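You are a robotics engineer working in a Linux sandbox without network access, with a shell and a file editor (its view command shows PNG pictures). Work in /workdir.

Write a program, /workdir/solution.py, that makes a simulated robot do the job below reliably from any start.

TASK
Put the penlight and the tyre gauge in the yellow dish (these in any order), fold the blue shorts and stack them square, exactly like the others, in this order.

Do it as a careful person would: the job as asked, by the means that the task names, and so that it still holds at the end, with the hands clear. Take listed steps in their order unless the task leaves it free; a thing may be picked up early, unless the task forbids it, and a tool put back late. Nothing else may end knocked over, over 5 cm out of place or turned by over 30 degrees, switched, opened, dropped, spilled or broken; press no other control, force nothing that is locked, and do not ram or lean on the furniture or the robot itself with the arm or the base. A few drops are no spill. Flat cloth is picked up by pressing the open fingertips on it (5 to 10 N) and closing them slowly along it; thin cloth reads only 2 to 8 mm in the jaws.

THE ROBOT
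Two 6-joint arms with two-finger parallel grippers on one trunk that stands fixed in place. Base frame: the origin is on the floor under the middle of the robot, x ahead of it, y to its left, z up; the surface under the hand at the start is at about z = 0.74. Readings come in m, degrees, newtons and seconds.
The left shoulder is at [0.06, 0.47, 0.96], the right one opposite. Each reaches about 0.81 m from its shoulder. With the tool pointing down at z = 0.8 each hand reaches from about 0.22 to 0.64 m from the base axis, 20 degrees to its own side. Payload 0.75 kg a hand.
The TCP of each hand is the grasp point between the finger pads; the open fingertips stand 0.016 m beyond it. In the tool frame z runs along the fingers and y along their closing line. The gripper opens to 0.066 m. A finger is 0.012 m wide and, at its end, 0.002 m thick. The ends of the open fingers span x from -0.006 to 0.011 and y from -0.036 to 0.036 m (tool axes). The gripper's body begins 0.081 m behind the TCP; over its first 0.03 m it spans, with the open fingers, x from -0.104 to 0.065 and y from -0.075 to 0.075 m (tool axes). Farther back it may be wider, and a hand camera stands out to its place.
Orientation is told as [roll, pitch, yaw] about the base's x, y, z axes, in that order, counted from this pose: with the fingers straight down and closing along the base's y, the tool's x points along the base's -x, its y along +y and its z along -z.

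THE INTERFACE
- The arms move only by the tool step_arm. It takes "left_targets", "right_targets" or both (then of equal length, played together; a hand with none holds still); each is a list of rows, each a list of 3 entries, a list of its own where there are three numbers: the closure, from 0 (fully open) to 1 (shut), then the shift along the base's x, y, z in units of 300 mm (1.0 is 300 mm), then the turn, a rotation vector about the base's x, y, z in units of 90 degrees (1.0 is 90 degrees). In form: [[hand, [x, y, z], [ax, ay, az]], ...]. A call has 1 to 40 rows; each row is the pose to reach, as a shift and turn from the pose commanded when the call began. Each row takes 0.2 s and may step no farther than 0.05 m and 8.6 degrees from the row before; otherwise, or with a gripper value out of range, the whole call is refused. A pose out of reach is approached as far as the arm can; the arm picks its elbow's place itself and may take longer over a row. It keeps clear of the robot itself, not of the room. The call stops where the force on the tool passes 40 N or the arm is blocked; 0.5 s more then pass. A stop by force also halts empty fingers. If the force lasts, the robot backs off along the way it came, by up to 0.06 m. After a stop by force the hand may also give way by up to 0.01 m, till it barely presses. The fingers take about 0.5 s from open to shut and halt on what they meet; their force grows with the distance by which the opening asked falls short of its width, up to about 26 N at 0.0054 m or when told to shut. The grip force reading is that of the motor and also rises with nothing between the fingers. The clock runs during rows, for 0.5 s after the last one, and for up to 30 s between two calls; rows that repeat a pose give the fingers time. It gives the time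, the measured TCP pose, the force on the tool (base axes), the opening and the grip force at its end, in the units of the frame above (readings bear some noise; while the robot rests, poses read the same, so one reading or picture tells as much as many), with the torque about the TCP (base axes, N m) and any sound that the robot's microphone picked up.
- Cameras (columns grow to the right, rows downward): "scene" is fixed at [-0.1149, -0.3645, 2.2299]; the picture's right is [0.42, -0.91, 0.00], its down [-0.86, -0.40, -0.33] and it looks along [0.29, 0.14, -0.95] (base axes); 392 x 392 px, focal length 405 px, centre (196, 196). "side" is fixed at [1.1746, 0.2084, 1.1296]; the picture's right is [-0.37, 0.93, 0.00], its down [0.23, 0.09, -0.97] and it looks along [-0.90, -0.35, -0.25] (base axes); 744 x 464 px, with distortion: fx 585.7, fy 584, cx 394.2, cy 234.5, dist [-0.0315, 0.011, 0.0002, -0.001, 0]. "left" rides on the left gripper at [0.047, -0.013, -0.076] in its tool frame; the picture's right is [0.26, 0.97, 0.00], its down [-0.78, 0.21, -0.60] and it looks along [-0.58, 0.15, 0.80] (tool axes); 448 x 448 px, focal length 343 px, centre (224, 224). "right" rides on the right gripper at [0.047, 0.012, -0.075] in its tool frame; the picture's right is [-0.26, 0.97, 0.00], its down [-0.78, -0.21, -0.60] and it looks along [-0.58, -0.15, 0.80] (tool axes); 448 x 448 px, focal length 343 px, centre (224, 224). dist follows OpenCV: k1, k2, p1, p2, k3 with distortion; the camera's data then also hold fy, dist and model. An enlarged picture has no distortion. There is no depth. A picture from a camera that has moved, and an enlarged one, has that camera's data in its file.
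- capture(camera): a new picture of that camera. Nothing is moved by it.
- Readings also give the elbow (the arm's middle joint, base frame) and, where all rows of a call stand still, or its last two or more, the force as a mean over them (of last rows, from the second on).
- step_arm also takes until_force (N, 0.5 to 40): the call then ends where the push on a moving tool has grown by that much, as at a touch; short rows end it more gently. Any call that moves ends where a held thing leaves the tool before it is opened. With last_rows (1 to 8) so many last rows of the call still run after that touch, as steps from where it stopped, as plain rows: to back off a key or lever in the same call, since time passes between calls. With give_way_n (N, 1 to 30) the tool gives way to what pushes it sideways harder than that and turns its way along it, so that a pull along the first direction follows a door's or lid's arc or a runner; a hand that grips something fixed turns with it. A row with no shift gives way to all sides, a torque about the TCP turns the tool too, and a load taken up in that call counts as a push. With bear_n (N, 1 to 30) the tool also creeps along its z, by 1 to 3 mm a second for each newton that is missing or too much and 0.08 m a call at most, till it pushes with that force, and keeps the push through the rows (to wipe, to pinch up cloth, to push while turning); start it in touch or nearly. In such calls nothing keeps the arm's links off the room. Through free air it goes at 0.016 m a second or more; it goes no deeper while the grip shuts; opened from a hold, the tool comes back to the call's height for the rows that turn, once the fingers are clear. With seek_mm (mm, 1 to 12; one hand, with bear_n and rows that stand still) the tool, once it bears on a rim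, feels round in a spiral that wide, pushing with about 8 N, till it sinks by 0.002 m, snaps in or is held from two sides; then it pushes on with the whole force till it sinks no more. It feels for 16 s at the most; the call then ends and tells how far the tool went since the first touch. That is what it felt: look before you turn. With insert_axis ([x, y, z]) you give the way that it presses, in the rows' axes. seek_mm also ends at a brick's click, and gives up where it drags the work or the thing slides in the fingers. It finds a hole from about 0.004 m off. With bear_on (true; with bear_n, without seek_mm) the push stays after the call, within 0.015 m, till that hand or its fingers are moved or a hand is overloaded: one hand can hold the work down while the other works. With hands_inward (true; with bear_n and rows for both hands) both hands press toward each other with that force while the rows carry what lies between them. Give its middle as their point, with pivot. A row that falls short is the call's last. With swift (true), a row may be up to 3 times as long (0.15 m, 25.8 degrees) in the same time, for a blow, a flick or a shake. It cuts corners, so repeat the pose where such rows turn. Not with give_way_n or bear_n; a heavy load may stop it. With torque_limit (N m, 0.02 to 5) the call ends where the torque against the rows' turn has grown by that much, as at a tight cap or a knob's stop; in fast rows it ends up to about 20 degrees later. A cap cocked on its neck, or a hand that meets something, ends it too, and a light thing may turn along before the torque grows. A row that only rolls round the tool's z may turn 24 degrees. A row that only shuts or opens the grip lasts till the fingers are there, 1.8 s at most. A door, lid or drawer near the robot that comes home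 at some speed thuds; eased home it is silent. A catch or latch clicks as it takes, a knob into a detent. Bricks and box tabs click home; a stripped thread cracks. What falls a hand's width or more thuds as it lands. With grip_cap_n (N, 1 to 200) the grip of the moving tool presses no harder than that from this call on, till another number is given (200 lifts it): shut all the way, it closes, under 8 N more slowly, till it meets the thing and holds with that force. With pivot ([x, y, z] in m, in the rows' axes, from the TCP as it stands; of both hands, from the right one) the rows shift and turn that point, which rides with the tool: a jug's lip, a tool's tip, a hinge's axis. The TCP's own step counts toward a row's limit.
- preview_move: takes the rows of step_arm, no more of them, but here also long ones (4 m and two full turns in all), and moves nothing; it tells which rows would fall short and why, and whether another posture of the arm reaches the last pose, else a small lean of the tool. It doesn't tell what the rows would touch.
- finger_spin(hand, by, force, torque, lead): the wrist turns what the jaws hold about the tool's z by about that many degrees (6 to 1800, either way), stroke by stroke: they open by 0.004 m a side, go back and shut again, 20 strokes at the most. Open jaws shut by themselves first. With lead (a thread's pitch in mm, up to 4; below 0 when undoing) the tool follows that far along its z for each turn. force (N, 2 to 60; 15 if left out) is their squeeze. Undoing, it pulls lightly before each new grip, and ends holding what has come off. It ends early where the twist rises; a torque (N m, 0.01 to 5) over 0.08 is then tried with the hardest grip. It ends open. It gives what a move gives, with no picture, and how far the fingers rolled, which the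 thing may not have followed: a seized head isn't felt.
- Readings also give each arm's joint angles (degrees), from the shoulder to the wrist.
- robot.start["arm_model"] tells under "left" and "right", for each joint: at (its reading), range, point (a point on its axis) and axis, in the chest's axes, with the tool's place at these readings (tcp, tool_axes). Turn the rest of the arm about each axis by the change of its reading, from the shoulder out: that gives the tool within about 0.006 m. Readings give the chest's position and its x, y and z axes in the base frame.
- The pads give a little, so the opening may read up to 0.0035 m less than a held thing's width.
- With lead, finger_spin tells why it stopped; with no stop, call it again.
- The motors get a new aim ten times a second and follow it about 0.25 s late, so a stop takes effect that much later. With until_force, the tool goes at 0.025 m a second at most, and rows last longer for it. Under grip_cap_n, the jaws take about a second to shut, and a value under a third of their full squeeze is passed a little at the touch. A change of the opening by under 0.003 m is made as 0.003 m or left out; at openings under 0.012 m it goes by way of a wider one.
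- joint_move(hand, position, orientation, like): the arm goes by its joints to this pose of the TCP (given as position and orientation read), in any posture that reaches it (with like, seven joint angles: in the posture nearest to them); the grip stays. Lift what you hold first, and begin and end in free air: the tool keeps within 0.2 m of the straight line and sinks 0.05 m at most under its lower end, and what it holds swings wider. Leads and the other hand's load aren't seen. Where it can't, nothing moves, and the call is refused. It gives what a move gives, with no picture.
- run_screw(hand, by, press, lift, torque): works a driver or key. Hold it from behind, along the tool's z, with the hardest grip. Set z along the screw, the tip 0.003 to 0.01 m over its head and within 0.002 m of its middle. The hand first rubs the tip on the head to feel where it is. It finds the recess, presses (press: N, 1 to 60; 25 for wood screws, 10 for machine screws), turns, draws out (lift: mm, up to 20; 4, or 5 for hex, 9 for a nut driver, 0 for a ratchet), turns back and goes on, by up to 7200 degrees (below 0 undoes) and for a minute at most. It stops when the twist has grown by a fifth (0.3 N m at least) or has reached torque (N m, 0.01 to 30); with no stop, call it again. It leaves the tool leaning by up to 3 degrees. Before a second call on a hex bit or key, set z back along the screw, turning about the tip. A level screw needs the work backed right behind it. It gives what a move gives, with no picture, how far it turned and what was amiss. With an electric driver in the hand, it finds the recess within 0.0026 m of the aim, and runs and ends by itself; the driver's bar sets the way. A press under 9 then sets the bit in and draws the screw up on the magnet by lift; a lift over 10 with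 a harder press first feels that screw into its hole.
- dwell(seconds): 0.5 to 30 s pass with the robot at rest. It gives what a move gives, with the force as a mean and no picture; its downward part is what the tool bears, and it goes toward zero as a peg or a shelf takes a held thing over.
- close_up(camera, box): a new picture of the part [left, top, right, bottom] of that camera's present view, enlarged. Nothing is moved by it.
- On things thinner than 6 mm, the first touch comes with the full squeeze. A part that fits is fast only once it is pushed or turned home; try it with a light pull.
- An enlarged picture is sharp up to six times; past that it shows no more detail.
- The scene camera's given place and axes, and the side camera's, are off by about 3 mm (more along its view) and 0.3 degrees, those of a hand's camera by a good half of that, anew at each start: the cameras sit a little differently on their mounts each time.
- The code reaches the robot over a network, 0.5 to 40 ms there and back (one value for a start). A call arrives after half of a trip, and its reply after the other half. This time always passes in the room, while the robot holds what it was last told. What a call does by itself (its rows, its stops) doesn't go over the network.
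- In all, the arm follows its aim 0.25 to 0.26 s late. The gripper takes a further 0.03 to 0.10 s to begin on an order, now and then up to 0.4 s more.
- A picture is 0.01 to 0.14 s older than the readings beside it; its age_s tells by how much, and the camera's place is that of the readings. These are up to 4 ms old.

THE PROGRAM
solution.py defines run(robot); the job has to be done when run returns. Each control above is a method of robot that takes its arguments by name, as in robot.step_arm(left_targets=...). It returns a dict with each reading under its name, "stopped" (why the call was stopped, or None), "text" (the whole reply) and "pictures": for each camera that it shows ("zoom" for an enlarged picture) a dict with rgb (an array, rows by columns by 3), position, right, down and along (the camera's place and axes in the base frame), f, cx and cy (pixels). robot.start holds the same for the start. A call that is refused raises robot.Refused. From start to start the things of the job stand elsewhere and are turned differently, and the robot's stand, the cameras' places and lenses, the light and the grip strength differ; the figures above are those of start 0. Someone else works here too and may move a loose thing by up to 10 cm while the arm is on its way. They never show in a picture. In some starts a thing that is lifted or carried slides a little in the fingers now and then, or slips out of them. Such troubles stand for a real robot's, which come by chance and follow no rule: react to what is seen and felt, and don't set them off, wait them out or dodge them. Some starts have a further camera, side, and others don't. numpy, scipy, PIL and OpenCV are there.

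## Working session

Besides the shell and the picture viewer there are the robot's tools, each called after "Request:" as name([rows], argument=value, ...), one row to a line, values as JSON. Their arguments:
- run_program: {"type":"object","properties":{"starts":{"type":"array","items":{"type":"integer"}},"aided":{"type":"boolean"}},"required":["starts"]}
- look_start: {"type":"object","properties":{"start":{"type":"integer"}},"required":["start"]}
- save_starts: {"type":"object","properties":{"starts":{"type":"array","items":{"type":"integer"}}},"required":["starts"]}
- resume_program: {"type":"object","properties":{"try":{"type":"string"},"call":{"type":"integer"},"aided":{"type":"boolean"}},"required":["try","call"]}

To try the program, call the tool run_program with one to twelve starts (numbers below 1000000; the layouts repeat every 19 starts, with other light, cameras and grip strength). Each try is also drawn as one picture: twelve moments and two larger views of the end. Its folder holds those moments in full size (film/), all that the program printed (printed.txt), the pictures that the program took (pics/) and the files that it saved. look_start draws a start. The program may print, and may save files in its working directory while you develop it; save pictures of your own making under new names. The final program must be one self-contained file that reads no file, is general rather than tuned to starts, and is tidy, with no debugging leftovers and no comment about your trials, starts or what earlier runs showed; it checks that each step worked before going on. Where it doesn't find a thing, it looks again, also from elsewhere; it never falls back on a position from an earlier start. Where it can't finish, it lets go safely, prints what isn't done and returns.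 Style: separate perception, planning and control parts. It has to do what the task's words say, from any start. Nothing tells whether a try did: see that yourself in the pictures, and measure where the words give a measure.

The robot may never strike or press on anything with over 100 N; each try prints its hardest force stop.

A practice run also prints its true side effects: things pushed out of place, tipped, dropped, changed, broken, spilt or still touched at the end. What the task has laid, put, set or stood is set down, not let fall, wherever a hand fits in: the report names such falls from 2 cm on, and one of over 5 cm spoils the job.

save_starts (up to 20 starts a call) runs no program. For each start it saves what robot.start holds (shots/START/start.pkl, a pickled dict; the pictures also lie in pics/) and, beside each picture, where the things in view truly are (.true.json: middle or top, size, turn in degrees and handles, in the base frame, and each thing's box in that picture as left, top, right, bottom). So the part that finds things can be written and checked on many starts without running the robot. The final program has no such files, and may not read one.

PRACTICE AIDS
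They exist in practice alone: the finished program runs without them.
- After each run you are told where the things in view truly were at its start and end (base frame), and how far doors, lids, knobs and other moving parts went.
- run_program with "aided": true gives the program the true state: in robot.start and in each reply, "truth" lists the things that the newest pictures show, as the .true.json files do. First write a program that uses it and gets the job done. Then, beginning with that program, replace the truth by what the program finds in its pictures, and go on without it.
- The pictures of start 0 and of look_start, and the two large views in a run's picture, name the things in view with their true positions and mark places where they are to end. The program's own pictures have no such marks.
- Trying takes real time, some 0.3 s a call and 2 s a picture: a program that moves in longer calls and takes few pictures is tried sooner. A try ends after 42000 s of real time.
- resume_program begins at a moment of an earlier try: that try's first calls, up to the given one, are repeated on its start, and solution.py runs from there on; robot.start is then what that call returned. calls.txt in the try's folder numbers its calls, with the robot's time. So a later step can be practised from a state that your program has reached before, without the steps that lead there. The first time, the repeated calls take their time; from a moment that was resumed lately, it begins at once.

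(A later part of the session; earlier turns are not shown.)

View /workdir/view/a.png

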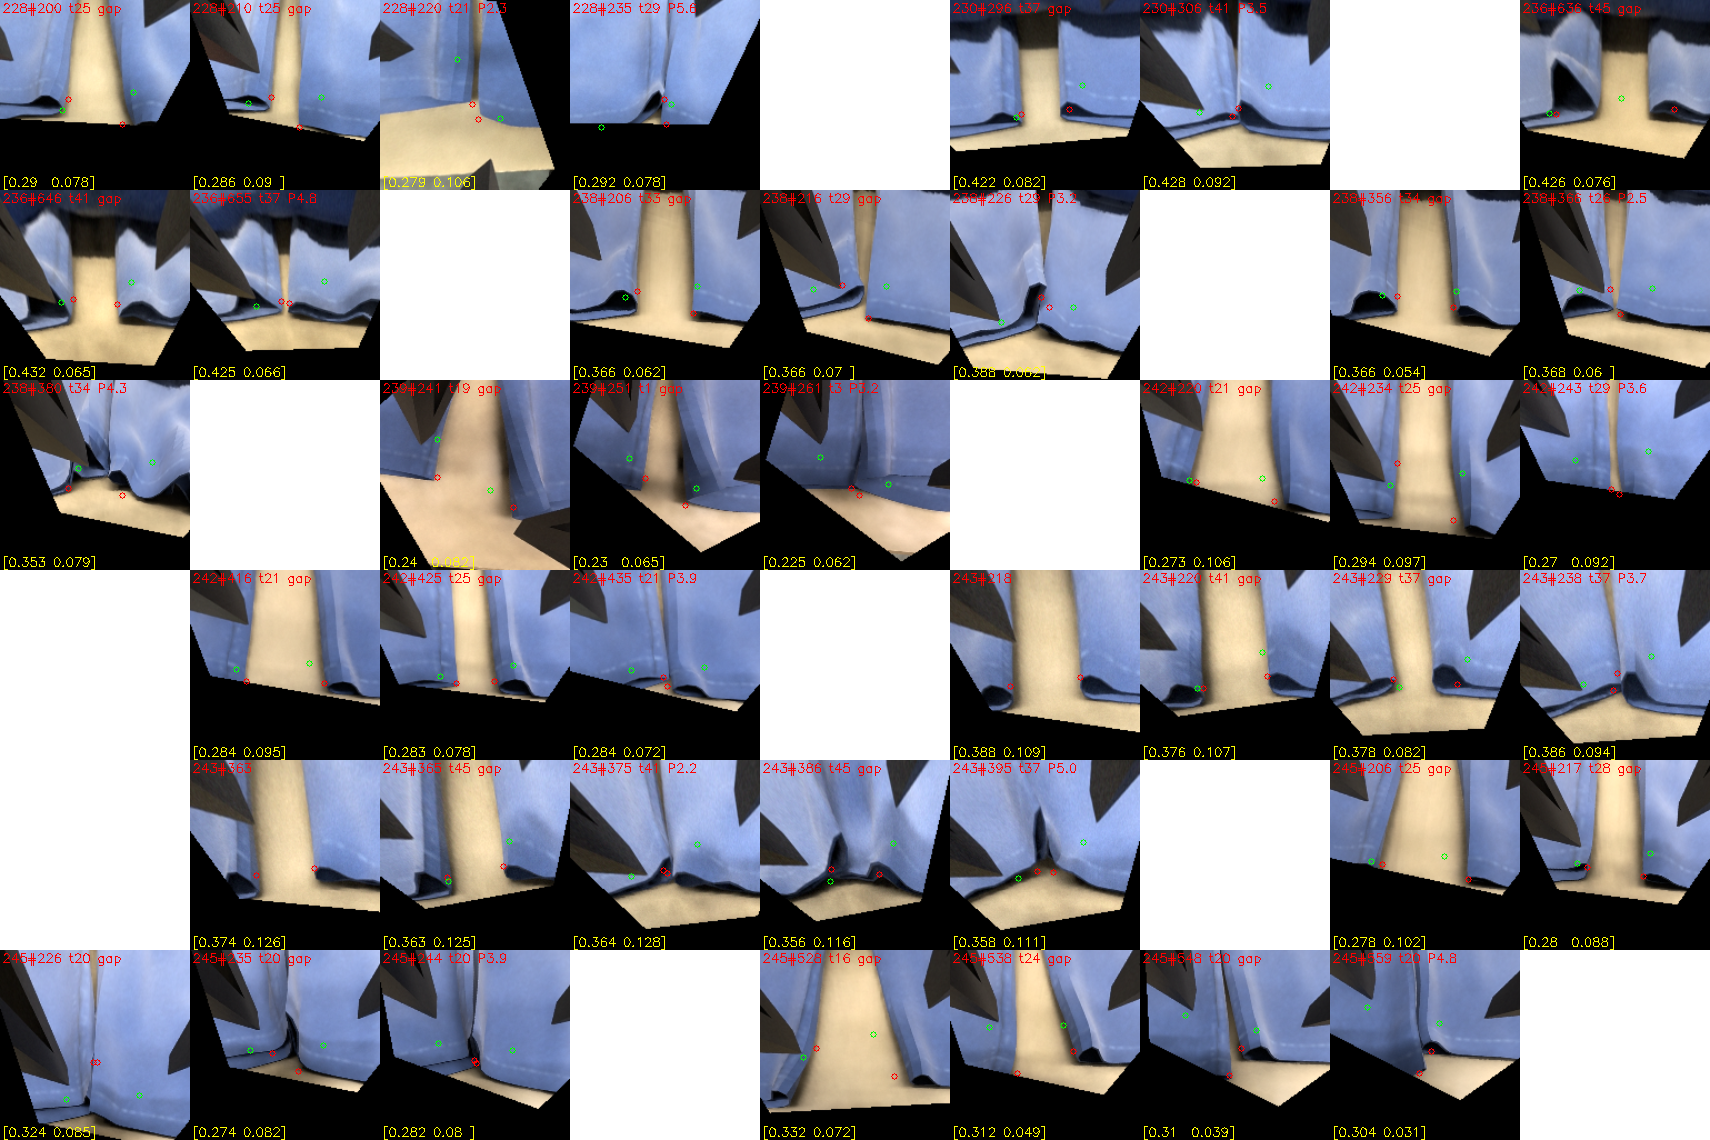

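```bash
cd /workdir && python3 dev/t_seq.py 300 5 037_start230:206:206 037_start230:214:214 037_start230:502:502 037_start230:585:585 037_start230:652:652 037_start230:660:660 037_start241:407:407 037_start241:415:415 037_start241:274:278
```

```text
(no output)
```

View /workdir/view/a.png

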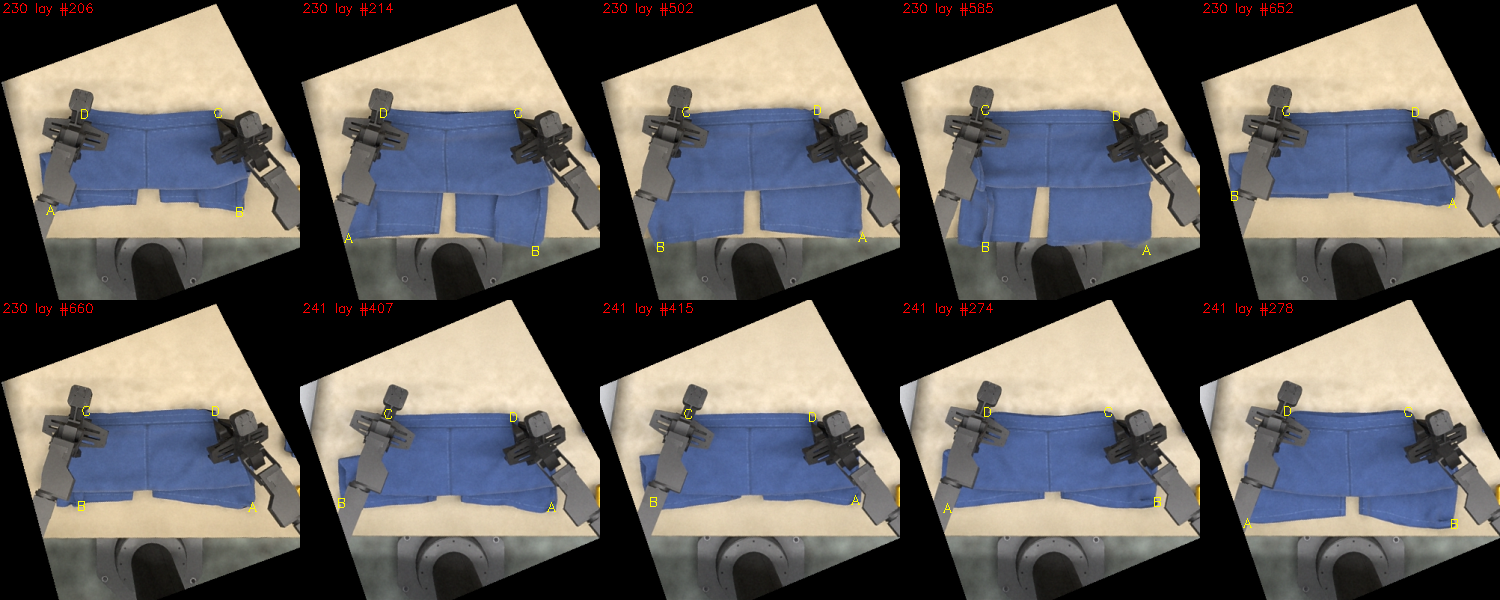

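```bash
cd /workdir; wc -l src/*.py; cat src/a_geometry.py src/a_plans.py
```

```text
   322 src/a_geometry.py
   305 src/a_plans.py
   271 src/b_perception.py
   149 src/b_qcloth.py
   373 src/c_control.py
   259 src/d_things.py
   476 src/d_tshorts.py
   134 src/e_job.py
  2289 total
"""Puts the penlight and the tyre gauge in the dish, then folds the shorts onto their pile."""
import itertools
import re
from collections import namedtuple

import cv2
import numpy as np
from scipy import ndimage, optimize
from scipy.spatial.transform import Rotation

# ----------------------------------------------------------------------------
# Geometry
# ----------------------------------------------------------------------------

TABLE = 0.74
HANDS = ("left", "right")
SIDE = {"left": 1.0, "right": -1.0}
OTHER = {"left": "right", "right": "left"}
SHOULDER = {"left": np.array([0.06, 0.47, 0.96]), "right": np.array([0.06, -0.47, 0.96])}
UPPER_ARM, FOREARM, WRIST = 0.306, 0.300, 0.200
FINGERTIP = 0.016
FULL_OPENING = 0.066
DOWN = np.diag([-1.0, 1.0, -1.0])
UP = np.array([0.0, 0.0, 1.0])

# Folded shorts, from the corner where both folds meet; the waistband lies ahead and the legs' ends to the right.
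FOLDED = np.array([(0, 0), (0.272, 0), (0.272, -0.19), (0.198, -0.21), (0.198, -0.30), (0.04, -0.285), (0, -0.267)])
PILE_MIDDLE = np.array([0.14, -0.142])
PILE_TOP = TABLE + 0.032
LENGTH = 0.455
# Shorts halved lengthwise, from the waist end of the fold.
HALVED = np.array([(0, 0), (0.465, 0), (0.47, 0.275), (0.36, 0.28), (0.16, 0.245), (0.05, 0.19), (0, 0.185)])


class Setback(Exception):
    """A step could not be done as planned."""


def unit(vector):
    vector = np.asarray(vector, float)
    return vector / max(np.linalg.norm(vector), 1e-9)


def heading(vector):
    return float(np.degrees(np.arctan2(vector[1], vector[0])))


def direction(angle):
    return np.array([np.cos(np.radians(angle)), np.sin(np.radians(angle))])


def left_of(vector):
    return np.array([-vector[1], vector[0]])


def wrapped(angle, period=360.0):
    return (angle + period / 2) % period - period / 2


def distance(a, b):
    return float(np.linalg.norm(np.asarray(a)[:2] - np.asarray(b)[:2]))


def at(point, z):
    return np.array([point[0], point[1], z], float)


def bearing(hand, point):
    """Direction in which the arm points when it reaches for this point."""
    return heading(np.asarray(point)[:2] - SHOULDER[hand][:2])


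class Frame(namedtuple("Frame", "origin angle")):
    """A place and heading on the table; local points are (ahead, to the left)."""

    def world(self, points):
        ahead = direction(self.angle)
        return np.asarray(self.origin) + np.asarray(points, float) @ np.array([ahead, left_of(ahead)])

    def local(self, points):
        ahead = direction(self.angle)
        return (np.asarray(points, float)[..., :2] - self.origin) @ np.array([ahead, left_of(ahead)]).T


Box = namedtuple("Box", "frame length width")


def frame_between(points):
    """The frame midway between a left and a right point, headed across the line that joins them."""
    left, right = (points[hand][:2] for hand in HANDS)
    return Frame((left + right) / 2, heading(left - right) - 90)


def along_outline(corners, spacing=0.006):
    """Points at even spacing round a polygon."""
    return np.vstack([np.linspace(a, b, max(int(distance(a, b) / spacing), 1), endpoint=False)
                      for a, b in zip(corners, np.roll(corners, -1, axis=0))])


def rectangle(length, width):
    return np.array([(-1, -1), (1, -1), (1, 1), (-1, 1)]) * (length / 2, width / 2)


def tool_axes(yaw, tilt=0.0, towards=0.0):
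    """Tool turned by yaw, whose fingers then lean by tilt towards a heading. Takes arrays."""
    yaw, tilt, towards = np.radians(np.broadcast_arrays(yaw, tilt, towards))
    zero = np.zeros_like(yaw, float)
    lean = Rotation.from_rotvec(np.stack([tilt * np.sin(towards), -tilt * np.cos(towards), zero], -1))
    turn = Rotation.from_rotvec(np.stack([zero, zero, yaw], -1))
    return (lean * turn).as_matrix() @ DOWN


def yaw_of(axes):
    """The tool's turn about the vertical, apart from its lean."""
    _, _, z, w = Rotation.from_matrix(axes @ DOWN).as_quat()
    return wrapped(2 * np.degrees(np.arctan2(z, w)))


def tilt_of(axes):
    """How far the tool leans about its closing line."""
    return -np.degrees(np.arcsin(axes[2, 0]))


def hinge_of(axes):
    """The level direction across the closing line."""
    hinge = np.cross(axes[..., 1], UP)
    return hinge / np.linalg.norm(hinge, axis=-1, keepdims=True)


def rolled_about_tips(position, axes, angle):
    """The tool's pose after one fingertip has been raised and the other lowered."""
    rolled = Rotation.from_rotvec(np.radians(angle) * hinge_of(axes)).as_matrix() @ axes
    return position + FINGERTIP * (axes - rolled)[..., 2], rolled


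def angle_between(axes, other):
    trace = np.sum(axes * other, axis=(-1, -2))
    return np.degrees(np.arccos(np.clip((trace - 1) / 2, -1, 1)))


# ----------------------------------------------------------------------------
# Planning: poses that the arms can take
# ----------------------------------------------------------------------------

Goal = namedtuple("Goal", "position axes closure", defaults=(None, None, None))
Posture = namedtuple("Posture", "slack roll elbow wrist")

# Balls (x, y, z, radius in the tool frame) that enclose a gripper.
GRIPPER_BALLS = np.array([
    [0, 0, -0.01, 0.030], [0, 0, -0.05, 0.040], [0, 0.05, -0.095, 0.035], [0, -0.05, -0.095, 0.035],
    [0.04, 0, -0.095, 0.030], [-0.08, 0, -0.11, 0.040], [0, 0, -0.14, 0.050], [0, 0, -0.20, 0.050]])
BODY_CORNERS = np.array([(x, y, -0.081) for x, y in ((-0.104, 0.03), (-0.104, -0.03), (0.065, 0), (0, 0.075), (0, -0.075))])
PLATFORM_EDGE = 0.185


def posture(hand, position, axes):
    """The arm's elbow and wrist at a tool pose, and how many degrees are left to its nearest limit."""
    wrist = np.asarray(position) - WRIST * axes[..., 2]
    offset = wrist - SHOULDER[hand]
    out, up = np.hypot(offset[..., 0], offset[..., 1]), offset[..., 2]
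    stretch = np.hypot(out, up)
    cosine = (UPPER_ARM ** 2 + stretch ** 2 - FOREARM ** 2) / (2 * UPPER_ARM * stretch)
    upper = np.arctan2(out, up) - np.arccos(np.clip(cosine, -1, 1))
    fore = np.arctan2(out - UPPER_ARM * np.sin(upper), up - UPPER_ARM * np.cos(upper))
    radial = offset * [1, 1, 0] / out[..., None]
    across = np.cross(UP, radial)
    along = radial * np.sin(fore)[..., None] + UP * np.cos(fore)[..., None]
    local = np.stack([np.cross(across, along), across, along], -2) @ axes
    bend = np.degrees(np.arccos(np.clip(local[..., 2, 2], -1, 1)))
    twist = np.degrees(np.arctan2(local[..., 1, 2], local[..., 0, 2]))
    roll = np.degrees(np.arctan2(local[..., 2, 1], -local[..., 2, 0]))
    shoulder = np.degrees(upper) - 11.3
    slack = np.min([(0.603 - stretch) / 0.002, 70 - shoulder, 175 - np.degrees(fore) + shoulder,
                    126 - bend, bend - 12, 110 - np.abs(twist), 168 - np.abs(roll)], axis=0)
    elbow = SHOULDER[hand] + UPPER_ARM * (radial * np.sin(upper)[..., None] + UP * np.cos(upper)[..., None])
    return Posture(slack, roll, elbow, wrist)


def arm_balls(hand, position, axes):
    _, _, elbow, wrist = posture(hand, position, axes)
    centres = [position + axes @ ball[:3] for ball in GRIPPER_BALLS]
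    centres += [wrist + share * (elbow - wrist) for share in (0.2, 0.4, 0.6, 0.8)]
    return np.stack(centres, -2), np.append(GRIPPER_BALLS[:, 3], [0.045] * 4)


def clearance(left_position, left_axes, right_position, right_axes):
    """Free space between the arms, for each left orientation (rows) and each right one (columns)."""
    left, radii = arm_balls("left", left_position, left_axes)
    right, _ = arm_balls("right", right_position, right_axes)
    gaps = np.linalg.norm(left[:, None, :, None] - right[None, :, None, :], axis=-1)
    return (gaps - radii[:, None] - radii).min(axis=(2, 3))


SHARES = (0.2, 0.4, 0.6, 0.8)
LEANS = np.array([(0, 0)] + [(tilt, towards) for tilt in range(5, 120, 5) for towards in range(0, 360, 15)], float)


def blend(start, end, share):
    """The pose a share of the way between two others."""
    turn = Rotation.from_matrix(end.axes @ start.axes.T).as_rotvec()
    return Goal(start.position + share * (end.position - start.position),
                Rotation.from_rotvec(share * turn).as_matrix() @ start.axes)


def carry_options(hand, position, yaw, lean=(0.0, 0.0), before=None):
    """Orientations that reach a position in free air, with their costs."""
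    turns = np.repeat([0.0, -15, 15, -35, 35], len(LEANS))
    leans = np.tile(LEANS, (5, 1))
    axes = tool_axes(yaw + turns, leans[:, 0], leans[:, 1])
    wanted = tool_axes(yaw, *lean)
    cost = angle_between(axes, wanted) + 0.5 * np.abs(turns)
    slack = posture(hand, position, axes).slack
    cost += 2.0 * np.clip(7 - slack, 0, None)
    if before is not None:
        cost += 0.25 * angle_between(axes, before.axes)
        on_the_way = [posture(hand, *blend(before, Goal(position, axes), share)[:2]).slack for share in SHARES]
        cost += 1.5 * np.clip(4 - np.min(on_the_way, axis=0), 0, 20)
    usable = (slack > 1) & (lowest_body_height(position, axes) > TABLE + 0.012)
    return axes[usable], cost[usable]


def body_corners(position, axes):
    """Corners of the gripper's body where it begins, behind the fingers."""
    return np.asarray(position)[..., None, :] + BODY_CORNERS @ np.swapaxes(axes, -1, -2)


def lowest_body_height(position, axes):
    return body_corners(position, axes)[..., 2].min(axis=-1)


def pinch_options(hand, point, line, freedom, later_turn=0.0, tilt=0.0, flips=(0.0, 180.0)):
    """Orientations with level fingertips on a point, closing within freedom of a line if they can, with their costs."""
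    turns, flips, tilts = (grid.ravel() for grid in np.meshgrid(
        np.arange(-freedom - 20, freedom + 21, 5.0), flips, np.arange(-48, 49, 4.0)))
    yaws = line - 90 + turns + flips
    axes = tool_axes(yaws, tilts, yaws)
    tcp = np.asarray(point) - FINGERTIP * axes[..., 2]
    slack = np.min([posture(hand, tcp + rise * UP, axes).slack for rise in (-0.035, 0.07)], axis=0)
    cost = np.abs(turns) + 0.5 * np.abs(tilts - tilt) + 0.05 * np.abs(wrapped(yaws - bearing(hand, point)))
    rolled = [posture(hand, *rolled_about_tips(tcp - 0.02 * UP, axes, angle)).slack for angle in (-6, 6)]
    cost += 1.5 * np.clip(8 - slack, 0, None) + np.clip(2 - np.min(rolled, axis=0), 0, None)
    room = body_corners(tcp, axes)[..., 0].min(axis=-1) - PLATFORM_EDGE
    cost += 600 * np.clip(0.008 - room, 0, None) + 100 * (room < 0) + 80 * (np.abs(turns) > freedom)
    usable = (slack > 1) & (lowest_body_height(tcp, axes) > point[2] + 0.012)
    usable &= np.abs(posture(hand, tcp, axes).roll - later_turn) < 165
    return axes[usable], cost[usable]


def path_options(hand, points, way=None):
    """Orientations in which the fingertips can follow a path, with their costs; to push, they point the way."""
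    leans = LEANS[LEANS[:, 0] <= 55]
    axes = tool_axes(np.mean([bearing(hand, point) for point in points]), leans[:, 0], leans[:, 1])
    tools = [point - FINGERTIP * axes[..., 2] for point in points]
    slack = np.min([posture(hand, tool + rise * UP, axes).slack for tool in tools for rise in (-0.02, 0.06)], axis=0)
    room = np.min([body_corners(tool, axes)[..., 0].min(axis=-1) for tool in tools], axis=0) - PLATFORM_EDGE
    body = body_corners(tools[0], axes) - points[0]
    usable = (slack > 1) & (room > 0) & (body[..., 2].min(axis=-1) > 0.012)
    cost = leans[:, 0]
    if way is not None:
        lead = np.degrees(np.arctan2(axes[:, :2, 2] @ way, -axes[:, 2, 2]))
        usable &= (lead > 12) & (body[..., 2].min(axis=-1) > 0.03) & ((body[..., :2] @ way < 0) | (body[..., 2] > 0.075)).all(axis=-1)
        cost = 0.2 * cost + np.clip(30 - lead, 0, None)
    return axes[usable], (cost + 3 * np.clip(8 - slack, 0, None))[usable]


def choose_orientations(positions, options, gap=0.02):
    """The cheapest orientation for each hand, such that the arms keep apart."""
    for hand, (axes, _) in options.items():
        if not len(axes):
            raise Setback(f"the {hand} hand does not reach {np.round(positions[hand], 2)}")
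    for stride in (1, 4, 16):
        best = {hand: np.argsort(cost)[:60 * stride:stride] for hand, (_, cost) in options.items()}
        left, right = (options[hand][0][best[hand]] for hand in HANDS)
        free = clearance(positions["left"], left, positions["right"], right)
        cost = options["left"][1][best["left"]][:, None] + options["right"][1][best["right"]]
        cost = cost + 400 * np.clip(2 * gap - free, 0, None) + np.where(free > gap, 0, np.inf)
        if np.isfinite(cost.min()):
            row, column = np.unravel_index(np.argmin(cost), cost.shape)
            return {"left": left[row], "right": right[column]}
    raise Setback("the hands would meet")


def arc(hand, start, end, bulge=0.0):
    """Points on the way between two others, round the shoulder."""
    radii, bearings = ([measure(point) for point in (start, end)] for measure in (
        lambda point: distance(point, SHOULDER[hand]), lambda point: bearing(hand, point)))
    return [SHOULDER[hand][:2] + (np.interp(share, (0, 1), radii) + bulge * np.sin(np.pi * share))
            * direction(np.interp(share, (0, 1), bearings)) for share in SHARES]


def poses_along(hand, start, goal, points, height):
    """Poses that lead from one pose to another by way of points, at a height at least."""
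    ends = (start, goal)
    bearings = [bearing(hand, pose.position) for pose in ends]
    rolls = [posture(hand, pose.position, pose.axes).roll for pose in ends]
    turn = wrapped(yaw_of(goal.axes) - yaw_of(start.axes))
    turn += 360 * np.round((bearings[1] - bearings[0] - rolls[1] + rolls[0] - turn) / 360)
    poses = []
    for share, point in zip(SHARES, points):
        position = at(point, max(height, np.interp(share, (0, 1), [pose.position[2] for pose in ends])))
        fingers = (1 - share) * start.axes[:, 2] + share * goal.axes[:, 2]
        lean = (np.degrees(np.arctan2(np.linalg.norm(fingers[:2]), -fingers[2])), heading(fingers))
        axes, cost = carry_options(hand, position, yaw_of(start.axes) + share * turn, lean)
        if not len(axes):
            raise Setback(f"the {hand} hand finds no way to {np.round(goal.position, 2)}")
        poses.append(Goal(position, axes[np.argmin(cost)], goal.closure))
    return poses + [goal._replace(position=at(goal.position, max(goal.position[2], height - 0.05))), goal]


def free_ways(starts, goals):
    """Poses for each hand that has a goal, on a way that keeps clear of the other hand."""
    choices = []
    for height, bulge in ((0.16, 0.0), (0.17, -0.08), (0.10, 0.03), (0.08, 0.08)):
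        ways = {hand: poses_along(hand, starts[hand], goal, arc(hand, starts[hand].position, goal.position, bulge),
                                  TABLE + height) for hand, goal in goals.items()}
        waypoints = [dict(zip(ways, poses)) for poses in zip(*ways.values())]
< truncated lines 327-353 >
... hands reach."""
    places = [np.array([max(table.near + x, 0.275), y]) for x in (0.09, 0.12) for y in np.arange(-0.1, 0.06, 0.02)]

    def cost(place):
        crowding = 0.3 * (touches(tray, place, 0.06) + touches(neighbour, place, 0.06))
        return max(distance(place, SHOULDER["left"]), distance(place, SHOULDER["right"]) + 0.02) + crowding

    return Frame(min(places, key=cost), 90.0)


def raking(point):
    """The path that rakes a thing out from under the robot's platform."""
    return at(point - (0.03, 0), TABLE + 0.006), at((0.265, point[1]), TABLE + 0.006)


def way_past(tray, start, end):
    """Points on the straight way between two others, drawn towards the robot where the tray stands in it."""
    points = [(start + share * (end - start))[:2] for share in SHARES]
    for point in points:
        while touches(tray, point, 0.05) and point[0] > 0.25:
            point[0] -= 0.01
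    return points


def tray_aside(table, tray):
    """The nearest place for the tray that leaves room for the shorts and keeps them in the left hand's reach."""
    rim = Frame(np.zeros(2), tray.frame.angle).world(along_outline(rectangle(tray.length, tray.width), 0.02))
    steps = np.stack(np.meshgrid(np.arange(0, 0.36, 0.01), np.arange(0, 0.36, 0.01)), -1).reshape(-1, 2)
    places = tray.frame.origin + steps
    x, y = np.moveaxis(places[:, None] + rim, -1, 0)
    in_the_way = np.maximum(0.29 - y, np.minimum(0.43 - y, table.front + 0.33 - x)).max(axis=1)
    off_table = y.max(axis=1) - (table.left - 0.01)
    too_far = np.linalg.norm(places - SHOULDER["left"][:2], axis=1) - 0.725
    cost = np.linalg.norm(steps, axis=1) + np.clip([5 * in_the_way, 20 * off_table, 20 * too_far], 0, None).sum(axis=0)
    return Frame(places[np.argmin(cost)], tray.frame.angle)


def tray_hold(tray, goal):
    """The place on a wall, and the heading across it, by which the tray slides to a goal with the least turning."""
    holds = [((-tray.length / 2, y), 0.0) for y in np.arange(-0.07, 0.071, 0.02)]
    holds += [((x, tray.width / 2), 90.0) for x in np.arange(-0.1, 0.101, 0.02)]
    across = left_of(unit(tray.frame.local(goal.origin)))

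    def cost(hold):
        reach = max(distance(frame.world(hold[0]), SHOULDER["left"]) for frame in (tray.frame, goal))
        return abs(across @ hold[0]) + 0.2 * max(reach - 0.58, 0) + 5 * max(reach - 0.66, 0)

    return min(holds, key=cost)


def place_in_dish(dish, neighbour):
    """Where a thing goes in the dish's frame: beside its neighbour, if that lies there."""
    side = np.sign(dish.frame.local(neighbour.frame.origin)[1]) if lies_in(neighbour, dish) else 1.0
    return np.array([0.0, -0.017 * side])


# ----------------------------------------------------------------------------
# Planning: the cloth's way
# ----------------------------------------------------------------------------

FAR_REACH = 0.71
# How far to the left the shorts' centre line lies while they are spread out.
FOLDING_LINE = 0.085
# The line along which the shorts are trailed by their legs.
TRAIL = Frame(np.array([0.0, 0.02]), 0.0)
TRAIL_HALF_SPAN = 0.25


def leftmost_reach(x, reach=FAR_REACH):
    """How far to the left the right hand gets at this distance ahead."""
    return SHOULDER["right"][1] + np.sqrt(max(reach ** 2 - (x - SHOULDER["right"][0]) ** 2, 0))


def room_ahead(frame, half_span, reach):
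    """How far ahead of a frame both hands get, side by side."""
    rooms = []
    for hand in HANDS:
        behind, aside = frame.local(SHOULDER[hand]) - (0, SIDE[hand] * half_span)
        rooms.append(behind + np.sqrt(max(reach ** 2 - aside ** 2, 0)))
    return min(rooms)


def reaching(hand, position, lean, twist=0.0):
    """A place for one hand, whose fingers lean the way the arm points."""
    return {hand: (position, bearing(hand, position) + twist, (lean, bearing(hand, position)))}


def two_handed(frame, half_span, stations, yaws, ground=TABLE):
    """Places for both hands, side by side, at stations (ahead, height) of a frame."""
    return [{hand: (at(frame.world((ahead, SIDE[hand] * half_span)), ground + height), yaws[hand] + frame.angle)
             for hand in HANDS} for ahead, height in stations]


def touching_down(edge, drop):
    """Stations that brush the lower edge of hanging cloth over the table, away from the robot, about this distance ahead."""
    start = max(edge - 0.08, 0.245)
    return [(start, drop + 0.07), (start + 0.01, drop - 0.01), (start + 0.12, drop - 0.055)]


def drawing_out(table):
    """Stations that draw the shorts away from the robot, so that whatever hangs lowest trails."""
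    return touching_down(table.front + 0.055, LENGTH) + [(0.59, 0.3), (room_ahead(TRAIL, TRAIL_HALF_SPAN, FAR_REACH), 0.04)]


def drawing_in(table):
    """Stations that drag the waistband towards the robot till both hands reach it, and fold the legs back from the edge."""
    turn = max(0.365, table.near + 0.085)
    return [(0.7, 0.54), (0.675, 0.49), (0.55, 0.425), (turn + 0.005, 0.33), (turn, 0.19), (turn + 0.065, 0.055)]


def outward_lay(hems, waist, drop):
    """Stations that lay the shorts out between two distances ahead; what does not fit in between is laid in a pleat."""
    return touching_down(hems, drop) + [(hems + drop - 0.18, 0.3), (waist - 0.22, 0.21), (waist - 0.035, 0.055), (waist, 0.035)]


def cross_fold(widths):
    """How far from the waist the fold runs, and its slant, such that the legs' ends come out as wide as the pile's."""
    slant = np.clip(min((0.311 - width) / (2 * (along - 0.27)) for along, width in widths.items()), 0, 0.09)
    return 0.262 - 0.06 * slant, slant


def inward_lay(drop, start):
    """Stations that brush the long and then the short edge of hanging cloth over the ground, towards the robot."""
    touch = min(start - 0.115, 0.27)
    return [(start, drop + 0.07), (start - 0.015, drop + 0.015), (start - 0.09, drop - 0.03),
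            (touch, 0.2), (touch - 0.085, 0.17), (0.04, 0.06), (0.0, 0.03)]


# An inward lay so short that little slides over the pile's far edge.
PILE_LAY = [(0.34, 0.33), (0.33, 0.265), (0.25, 0.245), (0.225, 0.195), (0.16, 0.168), (0.04, 0.06), (0.0, 0.03)]
PILE_LIFT = [(0.04, 0.08), (0.14, 0.18), (0.19, 0.27), (0.19, 0.34)]
# Makes up for how the cloth settles as the fingers let it go.
LAYING_DRIFT = np.array([0.001, 0.008])


# ----------------------------------------------------------------------------
# Planning: the pile's way
# ----------------------------------------------------------------------------

# The pile slides like a body of this radius of gyration when it is pressed on top, and when it is pushed by a side.
DRAG_GYRATION, PUSH_GYRATION = 0.13, 0.11


def pile_offset(frame, goal):
    """How far the pile's outline is from where it should be."""
    return np.linalg.norm(frame.world(FOLDED) - goal.world(FOLDED), axis=1).max()


def lies_near(frame, goal, gap, turn):
    return distance(frame.world(PILE_MIDDLE), goal.world(PILE_MIDDLE)) < gap and abs(frame.angle - goal.angle) < turn


def pile_aside(table, pile, dish):
    """Where the pile leaves room for the shorts while they are spread out."""
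    if pile.world(FOLDED)[:, 1].max() < FOLDING_LINE - 0.32:
        return pile
    behind_dish = dish.frame.origin[0] + dish.width / 2 + 0.035
    return Frame(np.array([max(pile.origin[0], behind_dish), max(FOLDING_LINE - 0.35, table.right + 0.30)]), 0.0)


def stacking_place(table, dish):
    """Where both hands reach over the pile, clear of the dish."""
    best, outline = np.array([max(table.near - 0.015, 0.26), -0.025, 12.0]), along_outline(FOLDED, 0.015)
    changes = sorted(np.ndindex(16, 5, 3), key=lambda change: np.dot(change, (1, 0.8, 1)))
    places = [Frame(np.array([x, y]), angle) for x, y, angle in best + np.array(changes) * (0.01, 0.01, 4)]
    return next((place for place in places if not any(touches(dish, point, 0.015) for point in place.world(outline))), places[0])


def waiting_place(table, stacking, half_span):
    """Where the hands set the folded shorts down while the pile is fetched."""
    return Frame(np.array([max(table.near + 0.05, 0.265), stacking.origin[1] + 0.335 - half_span]), stacking.angle - 7)


def pile_motions(angle, holds, paths, dish, gyration):
    """While points of the pile follow paths: its last headings, how errors of heading grow, and how far it shoves the dish."""
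    holds, paths = holds @ (1, 1j), paths @ (1, 1j)
    arms = holds - PILE_MIDDLE @ (1, 1j)
    angles, growth = [np.radians(angle) + np.zeros(len(holds))], 0.0
    for step in np.diff(paths).T:
        moment = step * np.conj(arms * np.exp(1j * angles[-1])) / (gyration ** 2 + np.abs(arms) ** 2)
        angles.append(angles[-1] + moment.imag)
        growth = growth - moment.real
    angles = np.stack(angles, axis=1)
    rim = dish.frame.world(along_outline(rectangle(dish.length, dish.width), 0.05)) @ (1, 1j)
    local = (rim - paths[..., None]) * np.exp(-1j * angles[..., None]) + holds[:, None, None]
    overlap = np.minimum(local.real + 0.02, 0.175 - np.abs(local.imag + 0.15)).max(axis=-1)
    return np.degrees(angles[:, -1]), np.exp(growth), overlap


def plan_drag(frame, goal, dish):
    """The path for a fingertip on the pile that brings it closest to a goal, past the dish."""
    spots = [(x, y) for x in np.arange(0.035, 0.24, 0.025) for y in -np.arange(0.035, 0.26, 0.025) if x < 0.17 or y > -0.16]
    bends = [(0.5, 0.0)] + [(share, bulge) for share in (0.15, 0.5, 0.85) for bulge in (0.04, 0.08, 0.14)]
    holds = np.repeat(spots, len(bends), axis=0)
    shares, bulges = np.tile(bends, (len(spots), 1)).T[..., None]
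    starts, ends = frame.world(holds), goal.world(holds)
    vias = starts + shares * (ends - starts) + bulges * (1, 0)
    paths = np.concatenate([np.linspace(starts, vias, 10, endpoint=False, axis=1), np.linspace(vias, ends, 11, axis=1)], axis=1)
    angles, growth, overlap = pile_motions(frame.angle, holds, paths, dish, DRAG_GYRATION)
    shove = (overlap.max(axis=1) - overlap[:, [0, -1]].max(axis=1).clip(0, 0.02)).clip(0)
    reach = np.linalg.norm(paths - SHOULDER["right"][:2], axis=-1).max(axis=1)
    cost = np.abs(angles - goal.angle) + 2 * growth + 30 * bulges[:, 0] + 1500 * shove
    cost += 30 * (reach - 0.58).clip(0) + 3000 * (reach - FAR_REACH).clip(0)
    best = np.argmin(cost)
    return [starts[best], vias[best], ends[best]]


# The rectangle that the folded shorts have to fill, in the pile's frame.
STACK = Box(Frame(np.array([0.139, -0.154]), 0.0), 0.278, 0.314)


Push = namedtuple("Push", "hand side hold start way length")
# Places on the pile's sides, each with the heading that leads into the pile.
PUSH_SPOTS = ([(x, 0, -90) for x in np.arange(0.03, 0.24, 0.025)] + [(0, -y, 0) for y in np.arange(0.045, 0.23, 0.025)]
              + [(0.272, -y, 180) for y in (0.045, 0.095, 0.145)] + [(x, -0.29, 90) for x in (0.07, 0.1, 0.13, 0.16)])
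PUSHES = np.array([(*spot, skew, length) for spot in PUSH_SPOTS for skew in (-15, 0, 15)
                   for length in (0.008, 0.018, 0.035, 0.06, 0.1, 0.15)])
PUSH_RUN_UP = 0.035
PUSH_HEIGHT = TABLE + 0.016


def wrist_reach(hand, points, headings):
    """How far from the shoulder the wrist has to be for pushes with the fingers pointing their way."""
    offsets = (points - SHOULDER[hand][:2]) @ (1, 1j)
    leans = headings + wrapped(np.angle(offsets, deg=True) - headings).clip(-65, 65)
    return np.abs(offsets - 0.135 * np.exp(1j * np.radians(leans)))


def turned(points, angles):
    products = points @ (1, 1j) * np.exp(1j * np.radians(angles))
    return np.stack([products.real, products.imag], axis=-1)


def pile_misses(origins, angles, goal):
    """How badly poses of the pile miss a goal; what lies beyond it is hard to draw back."""
    offsets = origins + turned(PILE_MIDDLE, angles) - goal.world(PILE_MIDDLE)
    gaps = np.linalg.norm(offsets, axis=-1)
    return gaps + 3 * (gaps - 0.015).clip(0, 0.04) + offsets[..., 0].clip(0) + 0.002 * np.abs(angles - goal.angle)


def first_push(frame, goal, dish, barred, depth=8, breadth=80):
    """Searches for a series of pushes that takes the pile to a goal past the dish, and gives the first one's number or -1."""
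    origins, angles, costs, firsts = frame.origin[None], np.array([frame.angle]), np.zeros(1), None
    ranking = [(pile_misses(*frame, goal) - 0.003, -1)]
    for _ in range(depth):
        states, moves = (grid.ravel() for grid in np.indices((len(angles), len(PUSHES))))
        holds, (sides, skews, lengths) = PUSHES[moves, :2], PUSHES[moves, 2:].T
        headings = angles[states] + sides + skews
        starts, ways = origins[states] + turned(holds, angles[states]), direction(headings).T
        run_ups, ends = starts - PUSH_RUN_UP * ways, starts + lengths[:, None] * ways
        reach = np.min([np.maximum(wrist_reach(hand, run_ups, headings), wrist_reach(hand, ends, headings)) for hand in HANDS], axis=0)
        angles, _, overlap = pile_motions(angles[states], holds, np.linspace(starts, ends, 5, axis=1), dish, PUSH_GYRATION)
        origins, firsts = ends - turned(holds, angles), moves if firsts is None else firsts[states]
        misses = pile_misses(origins, angles, goal)
        costs = costs[states] + 0.003 + 0.03 * misses + 0.00005 * np.abs(skews) + 0.3 * (reach - 0.57).clip(0)
        costs += 3 * (overlap[:, 1:].max(axis=1) + 0.12 * lengths - overlap[:, 0].clip(0.016)).clip(0)
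        blocked = (np.abs(dish.frame.local(run_ups)) < np.array([dish.length, dish.width]) / 2 + 0.025).all(axis=1)
        blocked |= (reach > 0.585) | (run_ups[:, 0] - 0.03 * ways[:, 0] < PLATFORM_EDGE + 0.06)
        blocked |= origins[:, 0] < min(frame.origin[0], 0.26) - 0.02
        costs += 10 * (blocked | np.isin(firsts, barred))
        order = np.argsort(costs + misses)
        ranking.append(((costs + misses)[order[0]], firsts[order[0]]))
        cells = np.rint(np.column_stack([origins[order] / 0.035, angles[order] / 10])) @ (1, 1e3, 1e6)
        kept = order[np.sort(np.unique(cells, return_index=True)[1])[:breadth]]
        origins, angles, costs, firsts = origins[kept], angles[kept], costs[kept], firsts[kept]
    return min(ranking)[1]


def plan_push(frame, goal, dish):
    """The next push towards a goal that a hand can make, or None if there is none or no need of one."""
    if lies_near(frame, goal, 0.02, 11):
        return None
    barred = []
    for _ in range(25):
        barred.append(first_push(frame, goal, dish, barred))
        if barred[-1] < 0:
            break
        x, y, side, skew, length = PUSHES[barred[-1]]
        start, way = frame.world((x, y)), direction(frame.angle + side + skew)
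        path = [at(start + step * way, PUSH_HEIGHT) for step in (-PUSH_RUN_UP, length)]
        costs = {hand: path_options(hand, path, way)[1].min(initial=np.inf) for hand in HANDS}
        hand = min(costs, key=costs.get)
        if np.isfinite(costs[hand]):
            return Push(hand, side, np.array([x, y]), start, way, length)
    return None
```

```bash
cd /workdir; cat src/b_qcloth.py
```

```text
Tip = namedtuple("Tip", "point inward sharpness")


def inward_at(view, cloth, point, radius):
    return unit(view.points[cloth & view.within(point, radius)].mean(axis=0) - point)


def cloth_tips(view, cloth, bare, radius=0.022):
    """Corners of the cloth's silhouette that stand out over bare ground."""
    size = int(radius / view.cell)
    disk = cv2.getStructuringElement(cv2.MORPH_ELLIPSE, (2 * size + 1,) * 2).astype(np.float32)
    cloth = view.grown(view.grown(cloth, -0.003), 0.003)
    share = cv2.filter2D((bare & ~cloth).astype(np.float32), -1, disk / disk.sum())
    share *= cloth & ~ndimage.binary_erosion(cloth)
    peaks = (share > 0.53) & (share < 0.8) & (share == ndimage.maximum_filter(share, 2 * size))
    return [Tip(point, inward_at(view, cloth, point, radius), sharpness)
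            for point, sharpness in zip(view.points[peaks], share[peaks])]


def tip_near(view, point, radius=0.03):
    """The cloth's corner close to where it is expected, or None."""
    cloth = view.coloured("blue")
    tips = cloth_tips(view, cloth, view.seen, 0.016)
    tips = [tip for tip in tips if distance(tip.point, point) < radius]
    return max(tips, key=lambda tip: tip.sharpness - 4 * distance(tip.point, point), default=None)


def outermost_tip(tips, expected):
    """Of the corners close to a frame's origin, a sharp one that lies farthest back, or None."""
    def cost(tip):
        return expected.local(tip.point)[0] + 3 * max(distance(tip.point, expected.origin) - 0.045, 0) - 0.15 * tip.sharpness

    return min((tip for tip in tips if distance(tip.point, expected.origin) < 0.12), key=cost, default=None)


def farthest_tip(view, cloth, way):
    """The end of the cloth's silhouette in a direction, at a corner if there is one close by; None if there is no cloth."""
    cloth = view.grown(largest_patch(view.grown(cloth, -0.003)), 0.003)
    end = max(view.points[cloth], key=lambda point: point @ way, default=None)
    if end is None:
        return None
    tips = [tip for tip in cloth_tips(view, cloth, view.seen, 0.028) if distance(tip.point, end) < 0.045]
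    return max(tips, key=lambda tip: tip.sharpness, default=Tip(end, inward_at(view, cloth, end, 0.025), 0.5))


def trails_broadly(view, cloth):
    """Whether the cloth's near end is as broad as only the waist can be."""
    ahead, aside = np.moveaxis(TRAIL.local(view.points), -1, 0)
    cloth = view.grown(cloth & (np.abs(aside) < 0.24), -0.004)
    end = ahead[cloth].min()
    return end < 0.54 and view.area(cloth & (np.abs(ahead - end - 0.06) < 0.02)) > 0.24 * 0.04


def trailing_corner(view, cloth, front):
    """The corner that trails nearest to the robot, or None."""
    tips = [tip for tip in cloth_tips(view, cloth, view.seen) if front < tip.point[0] < 0.58 and abs(tip.point[1]) < 0.3]
    return min(tips, key=lambda tip: tip.point[0], default=None)


def waistband_ends(view, cloth):
    """Two sharp corners on the far side, one for each hand, with a straight edge of a waistband's length between; or None."""
    tips = [tip for tip in cloth_tips(view, cloth, view.seen) if tip.sharpness > 0.6 and tip.point[0] > 0.47]
    pairs = [{"left": left, "right": right} for left, right in itertools.permutations(tips, 2)
             if 0.3 < distance(left.point, right.point) < 0.41 and left.point[1] - right.point[1] > 0.25]
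    for pair in sorted(pairs, key=lambda pair: -sum(tip.point[0] + 0.3 * tip.sharpness for tip in pair.values())):
        ends = {hand: tip.point for hand, tip in pair.items()}
        inside, outside = (view.sample(cloth, frame_between(ends).world(np.linspace((ahead, -0.13), (ahead, 0.13))))
                           for ahead in (-0.03, 0.04))
        if inside.all() and not outside.any():
            return ends
    return None


def run_end(view, mask, start, way, longest):
    """How far a patch goes on from a point in it."""
    steps = np.arange(0, longest, view.cell)
    inside = view.sample(mask, start + steps[:, None] * way)
    return longest if inside.all() else steps[np.argmin(inside)]


def inner_hem_corners(view, cloth, guess):
    """The corners of the left and right leg beside the gap between them, or None."""
    brightness = view.channels[2]
    size = int(0.014 / view.cell) | 1
    cloth = cloth & (brightness > 0.68 * ndimage.grey_closing(brightness, (size, size)))
    cloth = view.grown(view.grown(cloth, -0.003), 0.003)
    local = guess.local(view.points)
    across = cv2.morphologyEx(cloth.astype(np.uint8), cv2.MORPH_CLOSE, np.ones((int(0.08 / view.cell) | 1, 1), np.uint8),
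                              borderType=cv2.BORDER_CONSTANT, borderValue=0) > 0
    gap = across & ~cloth & view.seen & (np.abs(local) < (0.14, 0.1)).all(axis=-1)
    labels, count = ndimage.label(ndimage.binary_dilation(gap))
    patches = [gap & (labels == label) for label in range(1, count + 1)]
    gap = max(patches, key=lambda patch: np.ptp(local[patch][:, 0]), default=None)
    if gap is None or np.ptp(local[gap][:, 0]) < 0.015:
        return None
    points = local[gap]
    end = points[:, 0].max()
    mouth = points[np.abs(points[:, 0] - max(end - 0.018, points[:, 0].min())) < 0.004]
    corners = []
    for side, edge in ((1, mouth[:, 1].max()), (-1, mouth[:, 1].min())):
        start = guess.world((mouth[0, 0], edge + side * 0.013))
        corners.append(guess.world((mouth[0, 0] + run_end(view, cloth, start, direction(guess.angle), 0.06), edge)))
    return np.array(corners)


def edge_point(view, mask, frame, start, angle, longest=0.3):
    """Where a patch ends on the way from a point of a frame along one of its headings."""
    start, way = frame.world(start), direction(frame.angle + angle)
    return start + way * run_end(view, mask, start, way, longest)


def fit_garment(view, mask, outline, angles, hidden=None):
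    """Fits an outline to a patch of cloth, trying it at several headings."""
    centre = view.points[mask].mean(axis=0)
    middle = along_outline(outline).mean(axis=0)
    return fit_outline(view, mask, outline, [Frame(Frame(centre, angle).world(-middle), angle) for angle in angles], hidden)


def measure_strip(view, cloth):
    """The frame of the halved shorts, from the waist end of their fold, and how well they match their outline."""
    frame, misfit = fit_garment(view, cloth, HALVED, (-90,))
    first, last = (edge_point(view, cloth, frame, (along, 0.12), -90) for along in (0.04, 0.23))
    frame = Frame(first, heading(last - first))
    waist = frame.local(edge_point(view, cloth, frame, (0.06, 0.09), 180))[0]
    return Frame(frame.world((waist, 0)), frame.angle), misfit


def strip_edge(view, cloth, strip, along, side):
    """How far from the strip's fold its outer edge (side 1) or its inner edge (side -1) lies."""
    return strip.local(edge_point(view, cloth, strip, (along, 0.13), 90 * side))[1]


def measure_pack(view, cloth, hidden, angle):
    """The tightest rectangle round the twice folded shorts, and how well they match their outline."""
    points, boxes = view.points[view.grown(view.grown(cloth, -0.004), 0.004)], []
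    for frame in (Frame(np.zeros(2), angle + turn) for turn in np.arange(-7, 7.1, 0.5)):
        local = frame.local(points)
        low, high = local.min(axis=0), local.max(axis=0)
        boxes.append(Box(Frame(frame.world((low + high) / 2), frame.angle), *(high - low)))
    return min(boxes, key=lambda box: box.length + box.width), fit_garment(view, cloth, FOLDED, (angle,), hidden)[1]


def measure_overhang(view, frame, box):
    """How far the pile and all that lies on it stand out of a box in its frame: behind and to the right, ahead and to the left."""
    cloth = view.grown(largest_patch(view.grown(view.coloured("blue"), -0.004)), 0.004)
    local = box.frame.local(frame.local(view.points[view.top_face(cloth, PILE_TOP - TABLE - 0.01)]))
    return np.array([-local.min(axis=0), local.max(axis=0)]) - (box.length / 2, box.width / 2)
```

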